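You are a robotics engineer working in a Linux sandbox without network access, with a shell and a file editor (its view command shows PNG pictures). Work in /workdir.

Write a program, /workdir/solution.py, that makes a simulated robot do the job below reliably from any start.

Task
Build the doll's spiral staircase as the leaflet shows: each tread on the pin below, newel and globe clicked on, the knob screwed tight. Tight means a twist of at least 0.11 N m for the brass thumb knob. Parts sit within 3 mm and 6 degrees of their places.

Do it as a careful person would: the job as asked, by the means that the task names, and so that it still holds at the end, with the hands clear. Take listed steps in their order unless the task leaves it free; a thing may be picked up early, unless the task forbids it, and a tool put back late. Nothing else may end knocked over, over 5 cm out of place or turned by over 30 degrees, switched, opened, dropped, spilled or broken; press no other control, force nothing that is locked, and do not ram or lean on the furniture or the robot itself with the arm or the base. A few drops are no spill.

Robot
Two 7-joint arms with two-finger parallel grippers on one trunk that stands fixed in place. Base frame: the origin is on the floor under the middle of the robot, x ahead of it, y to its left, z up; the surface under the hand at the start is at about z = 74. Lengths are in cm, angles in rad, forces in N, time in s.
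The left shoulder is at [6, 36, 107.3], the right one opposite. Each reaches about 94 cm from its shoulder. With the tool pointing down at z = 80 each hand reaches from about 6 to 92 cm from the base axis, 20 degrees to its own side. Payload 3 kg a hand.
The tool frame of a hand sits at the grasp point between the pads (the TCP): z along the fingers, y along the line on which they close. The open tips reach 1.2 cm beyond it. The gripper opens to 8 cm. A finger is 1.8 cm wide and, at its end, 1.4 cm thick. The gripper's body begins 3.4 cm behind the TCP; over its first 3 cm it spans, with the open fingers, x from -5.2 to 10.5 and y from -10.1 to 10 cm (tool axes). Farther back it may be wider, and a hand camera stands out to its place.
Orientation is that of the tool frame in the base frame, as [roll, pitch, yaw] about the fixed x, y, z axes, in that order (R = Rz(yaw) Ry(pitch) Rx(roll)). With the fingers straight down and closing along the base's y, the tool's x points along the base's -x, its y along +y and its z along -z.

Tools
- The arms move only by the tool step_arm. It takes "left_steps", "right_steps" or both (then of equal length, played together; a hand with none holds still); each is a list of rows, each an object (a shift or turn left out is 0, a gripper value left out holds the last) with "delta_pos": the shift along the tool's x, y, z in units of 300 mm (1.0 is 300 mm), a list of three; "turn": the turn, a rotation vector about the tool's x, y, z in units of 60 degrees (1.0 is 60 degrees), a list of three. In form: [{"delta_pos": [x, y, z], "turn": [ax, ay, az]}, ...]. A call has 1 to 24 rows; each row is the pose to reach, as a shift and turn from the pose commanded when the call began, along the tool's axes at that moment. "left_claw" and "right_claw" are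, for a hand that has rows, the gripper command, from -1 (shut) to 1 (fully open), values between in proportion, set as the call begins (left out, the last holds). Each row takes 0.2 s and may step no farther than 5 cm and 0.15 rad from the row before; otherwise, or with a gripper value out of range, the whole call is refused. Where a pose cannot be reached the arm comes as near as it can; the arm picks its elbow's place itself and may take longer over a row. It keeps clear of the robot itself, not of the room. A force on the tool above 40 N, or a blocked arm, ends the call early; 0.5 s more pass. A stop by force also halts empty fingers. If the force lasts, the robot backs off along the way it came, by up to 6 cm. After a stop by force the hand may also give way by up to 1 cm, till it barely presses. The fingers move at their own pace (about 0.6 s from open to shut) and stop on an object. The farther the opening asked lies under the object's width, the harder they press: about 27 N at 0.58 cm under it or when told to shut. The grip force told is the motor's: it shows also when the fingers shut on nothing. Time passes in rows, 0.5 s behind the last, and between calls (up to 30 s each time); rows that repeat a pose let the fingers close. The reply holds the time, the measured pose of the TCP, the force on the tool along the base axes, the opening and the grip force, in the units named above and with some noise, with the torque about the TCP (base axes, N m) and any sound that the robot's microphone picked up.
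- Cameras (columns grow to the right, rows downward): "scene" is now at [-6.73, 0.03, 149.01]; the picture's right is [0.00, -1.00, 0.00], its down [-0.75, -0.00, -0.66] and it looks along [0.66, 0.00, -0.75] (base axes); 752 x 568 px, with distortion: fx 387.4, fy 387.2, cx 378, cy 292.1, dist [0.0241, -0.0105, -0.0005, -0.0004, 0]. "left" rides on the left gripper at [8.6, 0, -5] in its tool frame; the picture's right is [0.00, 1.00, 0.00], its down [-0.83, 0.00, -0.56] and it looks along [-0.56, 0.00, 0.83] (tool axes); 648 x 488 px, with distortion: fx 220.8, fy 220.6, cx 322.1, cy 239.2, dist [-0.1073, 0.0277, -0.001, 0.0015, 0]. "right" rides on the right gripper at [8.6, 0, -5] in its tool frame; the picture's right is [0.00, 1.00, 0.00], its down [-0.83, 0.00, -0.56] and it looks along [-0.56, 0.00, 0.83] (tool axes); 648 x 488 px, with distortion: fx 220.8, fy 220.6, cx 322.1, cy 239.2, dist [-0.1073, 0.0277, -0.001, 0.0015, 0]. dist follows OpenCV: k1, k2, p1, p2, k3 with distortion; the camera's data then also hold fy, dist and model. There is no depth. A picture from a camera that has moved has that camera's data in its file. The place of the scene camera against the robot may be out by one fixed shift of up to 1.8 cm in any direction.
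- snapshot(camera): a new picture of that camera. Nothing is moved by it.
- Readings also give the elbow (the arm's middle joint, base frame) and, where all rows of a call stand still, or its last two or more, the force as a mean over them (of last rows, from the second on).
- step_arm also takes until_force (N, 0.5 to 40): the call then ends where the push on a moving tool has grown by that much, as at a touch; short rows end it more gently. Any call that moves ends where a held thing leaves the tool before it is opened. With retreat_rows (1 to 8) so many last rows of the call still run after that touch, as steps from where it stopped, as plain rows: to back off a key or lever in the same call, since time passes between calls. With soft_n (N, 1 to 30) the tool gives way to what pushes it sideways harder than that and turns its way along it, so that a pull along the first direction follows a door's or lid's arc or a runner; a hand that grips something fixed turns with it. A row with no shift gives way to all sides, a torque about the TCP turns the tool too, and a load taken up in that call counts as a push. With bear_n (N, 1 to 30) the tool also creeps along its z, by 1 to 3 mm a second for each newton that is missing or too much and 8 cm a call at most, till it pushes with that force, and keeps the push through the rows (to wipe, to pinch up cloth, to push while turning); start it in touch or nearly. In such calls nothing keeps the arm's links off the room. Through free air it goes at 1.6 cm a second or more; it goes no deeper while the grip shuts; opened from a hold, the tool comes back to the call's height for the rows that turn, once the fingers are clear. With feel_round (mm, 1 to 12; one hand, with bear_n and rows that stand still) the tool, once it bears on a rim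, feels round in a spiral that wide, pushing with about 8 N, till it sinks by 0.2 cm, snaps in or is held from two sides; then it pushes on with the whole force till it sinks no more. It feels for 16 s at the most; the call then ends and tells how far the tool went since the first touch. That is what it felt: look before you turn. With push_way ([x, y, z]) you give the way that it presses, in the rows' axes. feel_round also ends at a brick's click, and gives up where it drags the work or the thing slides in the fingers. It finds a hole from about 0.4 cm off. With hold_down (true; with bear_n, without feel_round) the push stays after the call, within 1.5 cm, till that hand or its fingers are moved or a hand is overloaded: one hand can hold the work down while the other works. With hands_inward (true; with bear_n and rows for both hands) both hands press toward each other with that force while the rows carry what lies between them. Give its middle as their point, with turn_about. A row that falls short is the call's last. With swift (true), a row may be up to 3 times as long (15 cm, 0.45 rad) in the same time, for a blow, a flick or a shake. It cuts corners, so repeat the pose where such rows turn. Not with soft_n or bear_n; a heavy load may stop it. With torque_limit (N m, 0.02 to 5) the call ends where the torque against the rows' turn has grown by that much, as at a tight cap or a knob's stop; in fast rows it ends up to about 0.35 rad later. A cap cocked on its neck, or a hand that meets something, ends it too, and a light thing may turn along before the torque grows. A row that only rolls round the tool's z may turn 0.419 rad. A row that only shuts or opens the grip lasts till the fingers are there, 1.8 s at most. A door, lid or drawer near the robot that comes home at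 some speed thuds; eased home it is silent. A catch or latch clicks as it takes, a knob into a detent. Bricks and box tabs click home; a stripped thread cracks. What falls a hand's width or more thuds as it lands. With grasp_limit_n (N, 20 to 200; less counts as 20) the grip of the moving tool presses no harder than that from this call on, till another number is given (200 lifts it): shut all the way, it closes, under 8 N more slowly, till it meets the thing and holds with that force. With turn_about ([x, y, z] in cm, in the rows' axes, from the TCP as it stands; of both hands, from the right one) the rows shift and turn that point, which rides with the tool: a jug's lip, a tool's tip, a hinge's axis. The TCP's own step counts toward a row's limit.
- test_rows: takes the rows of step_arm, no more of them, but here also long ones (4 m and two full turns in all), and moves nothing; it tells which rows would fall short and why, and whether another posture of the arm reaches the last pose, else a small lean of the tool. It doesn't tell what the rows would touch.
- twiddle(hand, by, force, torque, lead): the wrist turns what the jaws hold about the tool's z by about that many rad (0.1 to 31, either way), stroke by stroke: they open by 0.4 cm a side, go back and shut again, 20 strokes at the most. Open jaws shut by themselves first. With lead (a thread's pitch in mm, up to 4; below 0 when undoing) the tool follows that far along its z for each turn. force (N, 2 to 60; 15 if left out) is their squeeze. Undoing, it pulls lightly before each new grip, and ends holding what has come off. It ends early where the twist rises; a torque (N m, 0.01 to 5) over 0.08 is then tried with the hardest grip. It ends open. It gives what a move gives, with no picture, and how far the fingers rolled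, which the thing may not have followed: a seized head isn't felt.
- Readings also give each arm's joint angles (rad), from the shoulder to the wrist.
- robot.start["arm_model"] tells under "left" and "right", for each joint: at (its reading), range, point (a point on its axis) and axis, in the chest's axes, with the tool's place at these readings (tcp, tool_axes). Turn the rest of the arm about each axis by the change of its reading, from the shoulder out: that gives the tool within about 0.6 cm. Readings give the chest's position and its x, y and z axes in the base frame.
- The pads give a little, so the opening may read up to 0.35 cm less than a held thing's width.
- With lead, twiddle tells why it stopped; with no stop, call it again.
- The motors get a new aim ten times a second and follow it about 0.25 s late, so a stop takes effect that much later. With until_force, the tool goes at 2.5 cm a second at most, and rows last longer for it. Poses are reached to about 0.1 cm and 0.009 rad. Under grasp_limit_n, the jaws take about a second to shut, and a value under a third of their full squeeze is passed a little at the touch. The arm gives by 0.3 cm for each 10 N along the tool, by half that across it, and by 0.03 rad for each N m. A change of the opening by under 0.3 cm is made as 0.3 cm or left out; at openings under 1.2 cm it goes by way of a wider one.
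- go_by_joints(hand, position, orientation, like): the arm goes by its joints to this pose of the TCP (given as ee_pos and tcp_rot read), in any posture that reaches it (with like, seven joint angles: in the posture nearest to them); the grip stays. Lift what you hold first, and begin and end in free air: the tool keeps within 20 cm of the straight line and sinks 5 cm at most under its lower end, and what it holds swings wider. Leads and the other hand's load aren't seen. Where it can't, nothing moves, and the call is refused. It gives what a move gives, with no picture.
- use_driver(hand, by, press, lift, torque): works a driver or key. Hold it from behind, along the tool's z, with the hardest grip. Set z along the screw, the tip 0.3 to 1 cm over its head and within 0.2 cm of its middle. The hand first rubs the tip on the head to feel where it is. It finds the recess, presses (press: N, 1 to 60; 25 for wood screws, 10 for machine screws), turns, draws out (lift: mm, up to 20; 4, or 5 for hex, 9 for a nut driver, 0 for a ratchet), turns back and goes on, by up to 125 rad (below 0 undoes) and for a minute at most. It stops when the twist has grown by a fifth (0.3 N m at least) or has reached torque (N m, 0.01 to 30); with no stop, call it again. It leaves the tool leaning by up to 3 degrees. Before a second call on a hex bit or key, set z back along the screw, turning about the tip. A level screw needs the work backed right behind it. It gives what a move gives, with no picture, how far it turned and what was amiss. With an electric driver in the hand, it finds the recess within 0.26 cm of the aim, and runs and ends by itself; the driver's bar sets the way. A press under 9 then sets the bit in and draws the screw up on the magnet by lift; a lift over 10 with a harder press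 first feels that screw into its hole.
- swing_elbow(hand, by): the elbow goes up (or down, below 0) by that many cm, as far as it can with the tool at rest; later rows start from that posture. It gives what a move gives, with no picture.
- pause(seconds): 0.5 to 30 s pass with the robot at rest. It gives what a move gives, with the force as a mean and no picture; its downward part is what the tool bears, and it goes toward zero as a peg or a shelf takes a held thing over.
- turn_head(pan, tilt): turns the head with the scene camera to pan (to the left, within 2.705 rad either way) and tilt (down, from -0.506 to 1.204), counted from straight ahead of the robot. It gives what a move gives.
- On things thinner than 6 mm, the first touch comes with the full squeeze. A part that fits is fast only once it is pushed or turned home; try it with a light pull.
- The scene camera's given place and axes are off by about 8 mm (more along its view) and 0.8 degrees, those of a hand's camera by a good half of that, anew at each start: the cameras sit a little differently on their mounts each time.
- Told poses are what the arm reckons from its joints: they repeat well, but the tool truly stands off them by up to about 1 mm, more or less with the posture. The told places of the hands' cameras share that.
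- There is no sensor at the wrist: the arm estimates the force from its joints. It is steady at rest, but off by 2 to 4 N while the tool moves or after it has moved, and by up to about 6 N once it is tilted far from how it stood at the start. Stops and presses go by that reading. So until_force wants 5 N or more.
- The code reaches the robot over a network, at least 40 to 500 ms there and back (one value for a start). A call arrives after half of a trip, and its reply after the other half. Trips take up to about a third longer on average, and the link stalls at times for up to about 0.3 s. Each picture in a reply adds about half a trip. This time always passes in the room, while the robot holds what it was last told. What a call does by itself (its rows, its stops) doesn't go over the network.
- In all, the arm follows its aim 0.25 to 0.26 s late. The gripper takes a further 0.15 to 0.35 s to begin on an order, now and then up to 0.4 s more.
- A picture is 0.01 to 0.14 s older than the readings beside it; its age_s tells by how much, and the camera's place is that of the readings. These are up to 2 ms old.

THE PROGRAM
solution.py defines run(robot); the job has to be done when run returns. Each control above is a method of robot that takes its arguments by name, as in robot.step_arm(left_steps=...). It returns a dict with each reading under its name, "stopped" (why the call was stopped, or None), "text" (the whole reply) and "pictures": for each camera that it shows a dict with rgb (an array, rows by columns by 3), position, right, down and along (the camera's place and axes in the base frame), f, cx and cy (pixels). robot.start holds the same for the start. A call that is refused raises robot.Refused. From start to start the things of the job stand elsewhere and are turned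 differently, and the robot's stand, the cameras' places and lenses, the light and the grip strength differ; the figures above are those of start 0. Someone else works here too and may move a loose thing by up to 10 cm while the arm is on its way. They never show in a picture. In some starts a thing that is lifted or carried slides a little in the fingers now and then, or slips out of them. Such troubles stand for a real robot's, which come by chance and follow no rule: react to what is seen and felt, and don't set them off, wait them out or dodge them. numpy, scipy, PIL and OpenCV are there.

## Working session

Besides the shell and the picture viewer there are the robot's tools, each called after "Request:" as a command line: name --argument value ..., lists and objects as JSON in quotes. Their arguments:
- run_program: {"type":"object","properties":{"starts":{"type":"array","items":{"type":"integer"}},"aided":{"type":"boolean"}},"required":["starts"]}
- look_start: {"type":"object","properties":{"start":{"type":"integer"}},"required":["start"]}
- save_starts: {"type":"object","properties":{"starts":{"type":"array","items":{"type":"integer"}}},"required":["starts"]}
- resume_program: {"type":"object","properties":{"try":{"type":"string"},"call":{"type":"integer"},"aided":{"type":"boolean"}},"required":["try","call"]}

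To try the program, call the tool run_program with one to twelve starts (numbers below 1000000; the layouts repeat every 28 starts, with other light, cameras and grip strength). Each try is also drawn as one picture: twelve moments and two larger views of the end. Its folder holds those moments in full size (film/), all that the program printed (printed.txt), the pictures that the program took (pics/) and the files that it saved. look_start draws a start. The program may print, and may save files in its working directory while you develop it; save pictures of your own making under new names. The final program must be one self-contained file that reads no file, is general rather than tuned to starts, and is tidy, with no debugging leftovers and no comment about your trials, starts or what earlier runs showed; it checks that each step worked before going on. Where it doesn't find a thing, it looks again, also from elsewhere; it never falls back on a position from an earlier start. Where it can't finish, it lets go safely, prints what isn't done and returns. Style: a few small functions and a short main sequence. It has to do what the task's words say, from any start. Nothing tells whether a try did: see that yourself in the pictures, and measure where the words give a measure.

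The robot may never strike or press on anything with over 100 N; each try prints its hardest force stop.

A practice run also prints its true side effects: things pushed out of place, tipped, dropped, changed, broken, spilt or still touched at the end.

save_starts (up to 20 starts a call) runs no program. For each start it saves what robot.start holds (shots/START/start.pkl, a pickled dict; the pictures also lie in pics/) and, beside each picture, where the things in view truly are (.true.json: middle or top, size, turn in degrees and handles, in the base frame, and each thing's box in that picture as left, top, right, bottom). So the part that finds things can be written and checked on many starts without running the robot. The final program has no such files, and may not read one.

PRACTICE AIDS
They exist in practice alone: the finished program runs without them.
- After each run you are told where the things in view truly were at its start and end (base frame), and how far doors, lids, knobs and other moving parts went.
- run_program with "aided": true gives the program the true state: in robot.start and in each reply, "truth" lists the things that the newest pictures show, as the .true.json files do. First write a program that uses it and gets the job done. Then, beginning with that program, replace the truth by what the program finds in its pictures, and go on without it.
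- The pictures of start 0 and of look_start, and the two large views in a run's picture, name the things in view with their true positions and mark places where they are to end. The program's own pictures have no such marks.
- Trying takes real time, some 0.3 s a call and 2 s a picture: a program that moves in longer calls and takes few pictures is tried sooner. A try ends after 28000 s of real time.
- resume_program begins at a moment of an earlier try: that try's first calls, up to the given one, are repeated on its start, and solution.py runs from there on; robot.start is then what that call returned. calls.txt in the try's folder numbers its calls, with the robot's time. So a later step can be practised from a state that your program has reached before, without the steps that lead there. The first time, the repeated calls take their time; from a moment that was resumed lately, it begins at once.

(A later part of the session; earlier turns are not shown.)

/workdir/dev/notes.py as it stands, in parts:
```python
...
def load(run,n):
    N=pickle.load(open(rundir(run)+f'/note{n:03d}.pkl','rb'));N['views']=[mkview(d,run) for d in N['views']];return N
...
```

```bash
cd /workdir; cmp solution.py runs/040_start170/solution.py && echo same; ls runs/040_start170 runs/040_start170/film; python -c "
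from PIL import Image
import glob
for f in sorted(glob.glob('runs/040_start170/film/*'))+['runs/040_start170/film.png']:
    try: print(f, Image.open(f).size)
    except Exception as e: print(f)
"; for d in runs/040_*; do echo $d; grep -n "twiddle" $d/calls.txt | cut -c1-260; done
```

```text
same
runs/040_start170:
calls.txt
film
film.png
pics
printed.txt
solution.py

runs/040_start170/film:
00_0s.png
01_45s.png
02_106s.png
03_174s.png
04_247s.png
05_426s.png
06_592s.png
07_859s.png
08_1005s.png
09_1244s.png
10_1457s.png
11_1762s.png
runs/040_start170/film/00_0s.png (640, 400)
runs/040_start170/film/01_45s.png (640, 400)
runs/040_start170/film/02_106s.png (640, 400)
runs/040_start170/film/03_174s.png (640, 400)
runs/040_start170/film/04_247s.png (640, 400)
runs/040_start170/film/05_426s.png (640, 400)
runs/040_start170/film/06_592s.png (640, 400)
runs/040_start170/film/07_859s.png (640, 400)
runs/040_start170/film/08_1005s.png (640, 400)
runs/040_start170/film/09_1244s.png (640, 400)
runs/040_start170/film/10_1457s.png (640, 400)
runs/040_start170/film/11_1762s.png (640, 400)
runs/040_start170/film.png (1280, 1000)
runs/040_start170
743:743 1645.6 s twiddle
745:745 1699.3 s twiddle
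747:747 1751.6 s twiddle
runs/040_start171
666:666 1408.7 s twiddle
668:668 1463.8 s twiddle
670:670 1515.6 s twiddle
runs/040_start174
733:733 1538.6 s twiddle
735:735 1592.4 s twiddle
737:737 1643.4 s twiddle
runs/040_start177
688:688 1414.4 s twiddle
690:690 1472.0 s twiddle
692:692 1524.3 s twiddle
runs/040_start180
874:874 1794.3 s twiddle
876:876 1848.4 s twiddle
878:878 1900.1 s twiddle
runs/040_start183
826:826 1850.3 s twiddle
828:828 1903.1 s twiddle
830:830 1954.4 s twiddle
runs/040_start187
643:643 1638.9 s twiddle
645:645 1692.1 s twiddle
647:647 1743.0 s twiddle
runs/040_start189
651:651 1462.8 s twiddle
653:653 1515.4 s twiddle
655:655 1564.5 s twiddle
runs/040_start192
690:690 1548.1 s twiddle
692:692 1603.3 s twiddle
694:694 1657.6 s twiddle
runs/040_start194
568:568 1299.9 s twiddle
570:570 1354.4 s twiddle
572:572 1406.5 s twiddle
```

View /workdir/runs/040_start189/film.png

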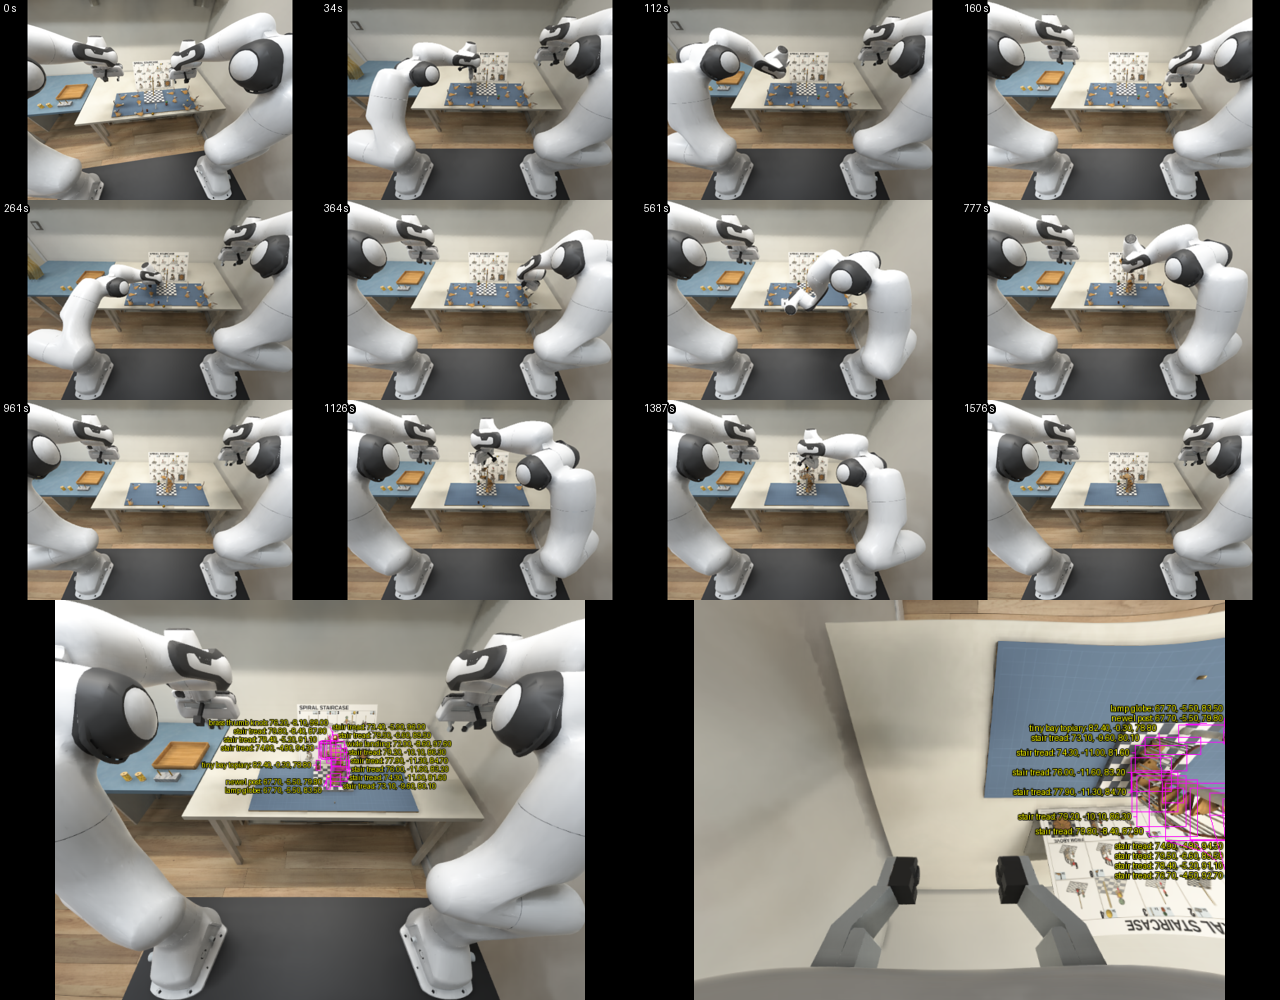

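```bash
cd /workdir; ls runs/040_start189/pics | tail -6; cat runs/040_start189/pics/$(ls runs/040_start189/pics | grep json | tail -1); cat > /tmp/m.py <<'E'
import glob, json, numpy as np, cv2
ends={170:(66.2,2.0,57.7,4.6),171:(56.2,7.0,47.7,9.6),174:(66.3,-13.1,57.9,-10.5),177:(56.3,-8,47.8,-5.4),180:(76.4,-8,67.9,-5.3),183:(66.3,2,57.8,4.6),187:(66.3,2,57.8,4.5),189:(76.2,-8.1,67.7,-5.5),192:(76.2,-3,67.7,-.4),194:(66.2,2,57.7,4.6)}
def crops(run,p,half,n,last):
    out=[]
    for j in sorted(glob.glob(f'runs/040_start{run}/pics/*.json'),key=lambda s:int(s.split('/')[-1].split('_')[0]))[-last:]:
        if 'scene' in j: continue
        c=json.load(open(j)); d=np.array(p)-c['position']
        x,y,z=d@c['right'],d@c['down'],d@c['along']
        if z<5: continue
        f=c.get('f',c.get('fx')); r2=(x*x+y*y)/z/z; k=1-.107*r2+.028*r2*r2
        u,v=c['cx']+f*k*x/z,c['cy']+f*k*y/z
        if r2<1.6 and 25<u<623 and 25<v<463: out.append((j,u,v,f*half/z))
    res=[]
    for j,u,v,h in out[::-1][::max(1,len(out)//n)][:n]:
        im=cv2.imread(j[:-5]+'.png'); s=90/h
        t=cv2.warpAffine(im,np.array([[s,0,90-s*u],[0,s,90-s*v]]),(180,180),flags=cv2.INTER_CUBIC)
        cv2.putText(t,f"{run}:{j.split('/')[-1][:4]}",(2,12),0,.45,(0,255,255)); res.append(t)
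    return res+[np.zeros((180,180,3),np.uint8)]*(n-len(res))
rows=[np.hstack(crops(r,(e[2],e[3],82.5),3.5,3,40)+crops(r,(e[0],e[1],97.5),3.5,1,3)) for r,e in ends.items()]
cv2.imwrite('/tmp/a.png',np.hstack([np.vstack(rows[:5]),np.vstack(rows[5:])]))
E
python /tmp/m.py
```

```text
695_right.json
695_right.png
700_right.json
700_right.png
702_right.json
702_right.png
{"position": [79.69, -0.3, 111.92], "right": [0.9144, -0.4049, 0.0063], "down": [-0.3405, -0.7604, 0.553], "along": [-0.2191, -0.5078, -0.8331], "f": 220.8, "cx": 322.1, "cy": 239.2, "fy": 220.6, "dist": [-0.1073, 0.0277, -0.001, 0.0015, 0], "model": "radial", "age_s": 0.036}
```

View /tmp/a.png

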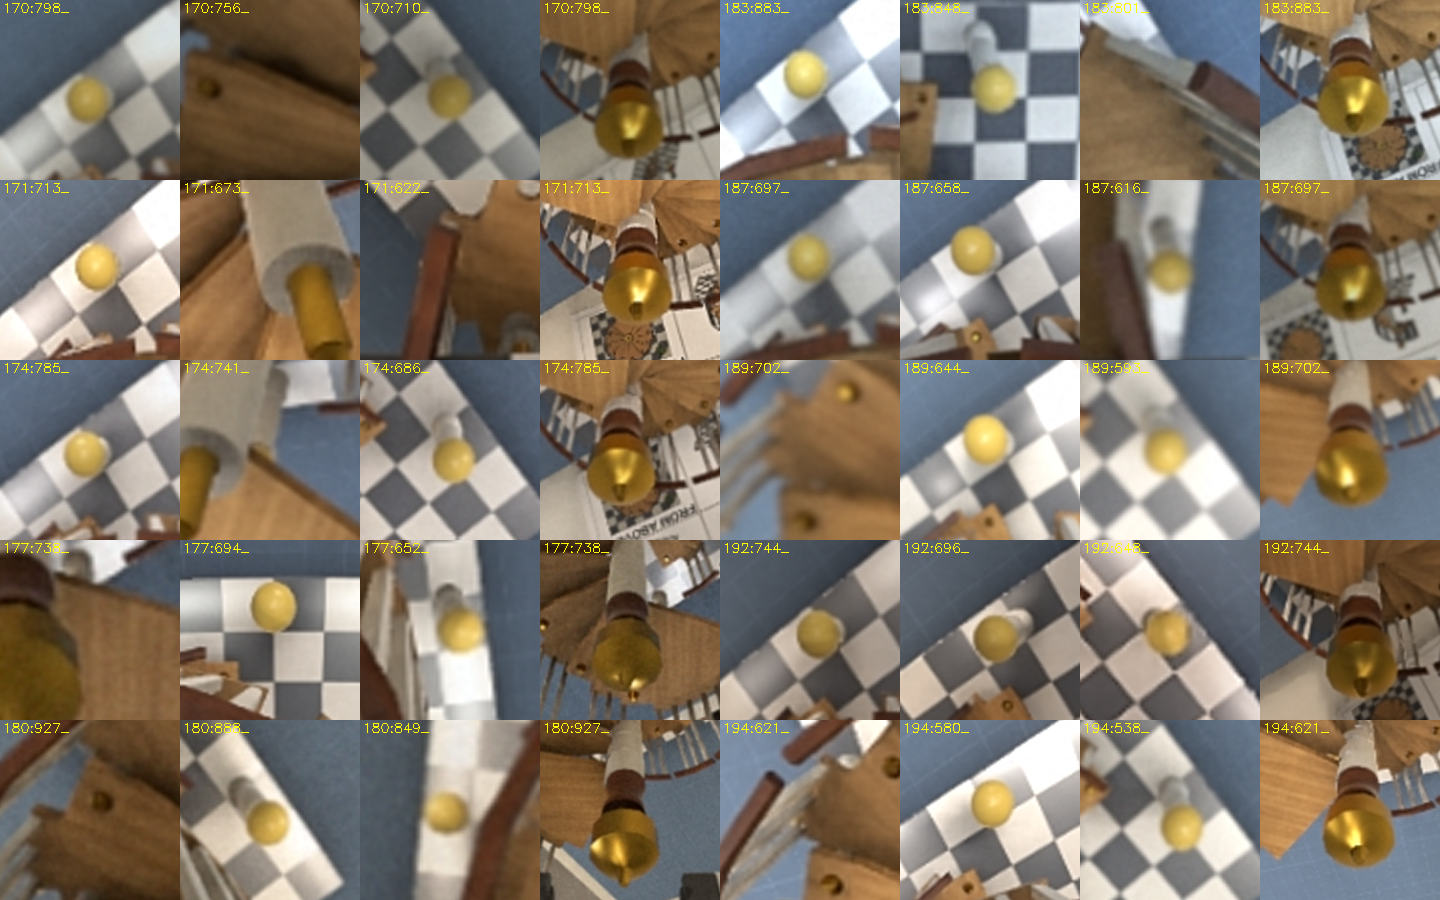

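```bash
cd /workdir; python - <<'E'
import cv2,numpy as np
a=cv2.imread('runs/040_start189/film.png')[630:750,1120:1225]
fs=[cv2.imread(f'runs/040_start189/film/{n}') for n in sorted(__import__('os').listdir('runs/040_start189/film'))]
t=[cv2.resize(a,(420,480),interpolation=cv2.INTER_CUBIC)]+[np.vstack([cv2.resize(f[160:240,195:415],(660,240),interpolation=cv2.INTER_CUBIC) for f in (fs[1],fs[11])])]
cv2.imwrite('/tmp/a.png',np.hstack(t))
E
cmp solution.py runs/040_start189/solution.py && echo same; wc -l solution.py; grep -n -i "debug\|trial\|todo\|truth\|imwrite\|open(\|pickle\|earlier run" solution.py; head -20 solution.py
```

```text
same
1980 solution.py
"""Builds the doll's spiral staircase in the order of its leaflet.

Lengths are in cm. A pose is a 4 x 4 matrix in the robot's base frame. The
chequered floor calibrates the hand cameras; every part is then found by fitting
a model of its outline to pictures, on the table, in the hand and in its place.
"""
import contextlib
import copy
import itertools

import cv2
import numpy as np
from scipy.optimize import least_squares
from scipy.spatial import ConvexHull, cKDTree
from scipy.spatial.transform import Rotation

UP = np.array([0.0, 0.0, 1.0])
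HANDS = ("left", "right")
```

View /tmp/a.png

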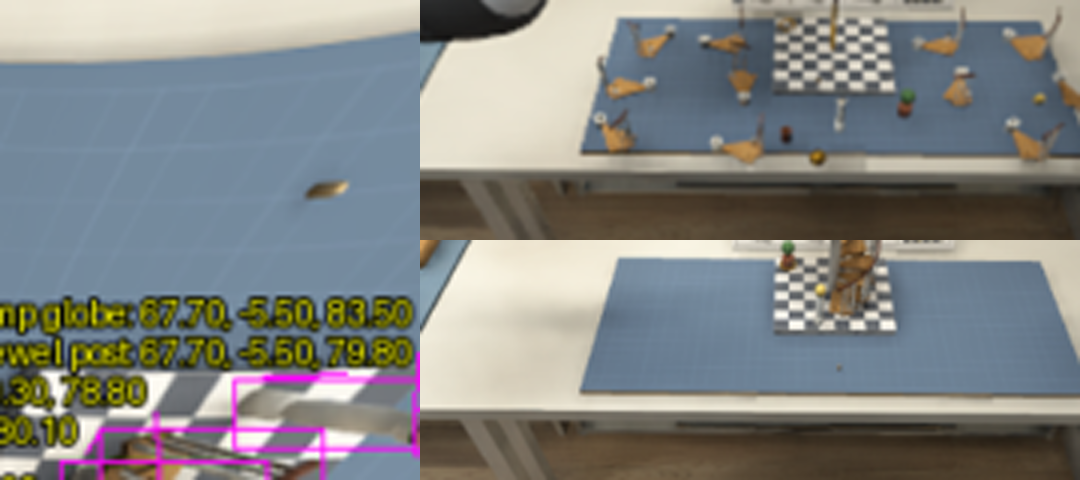

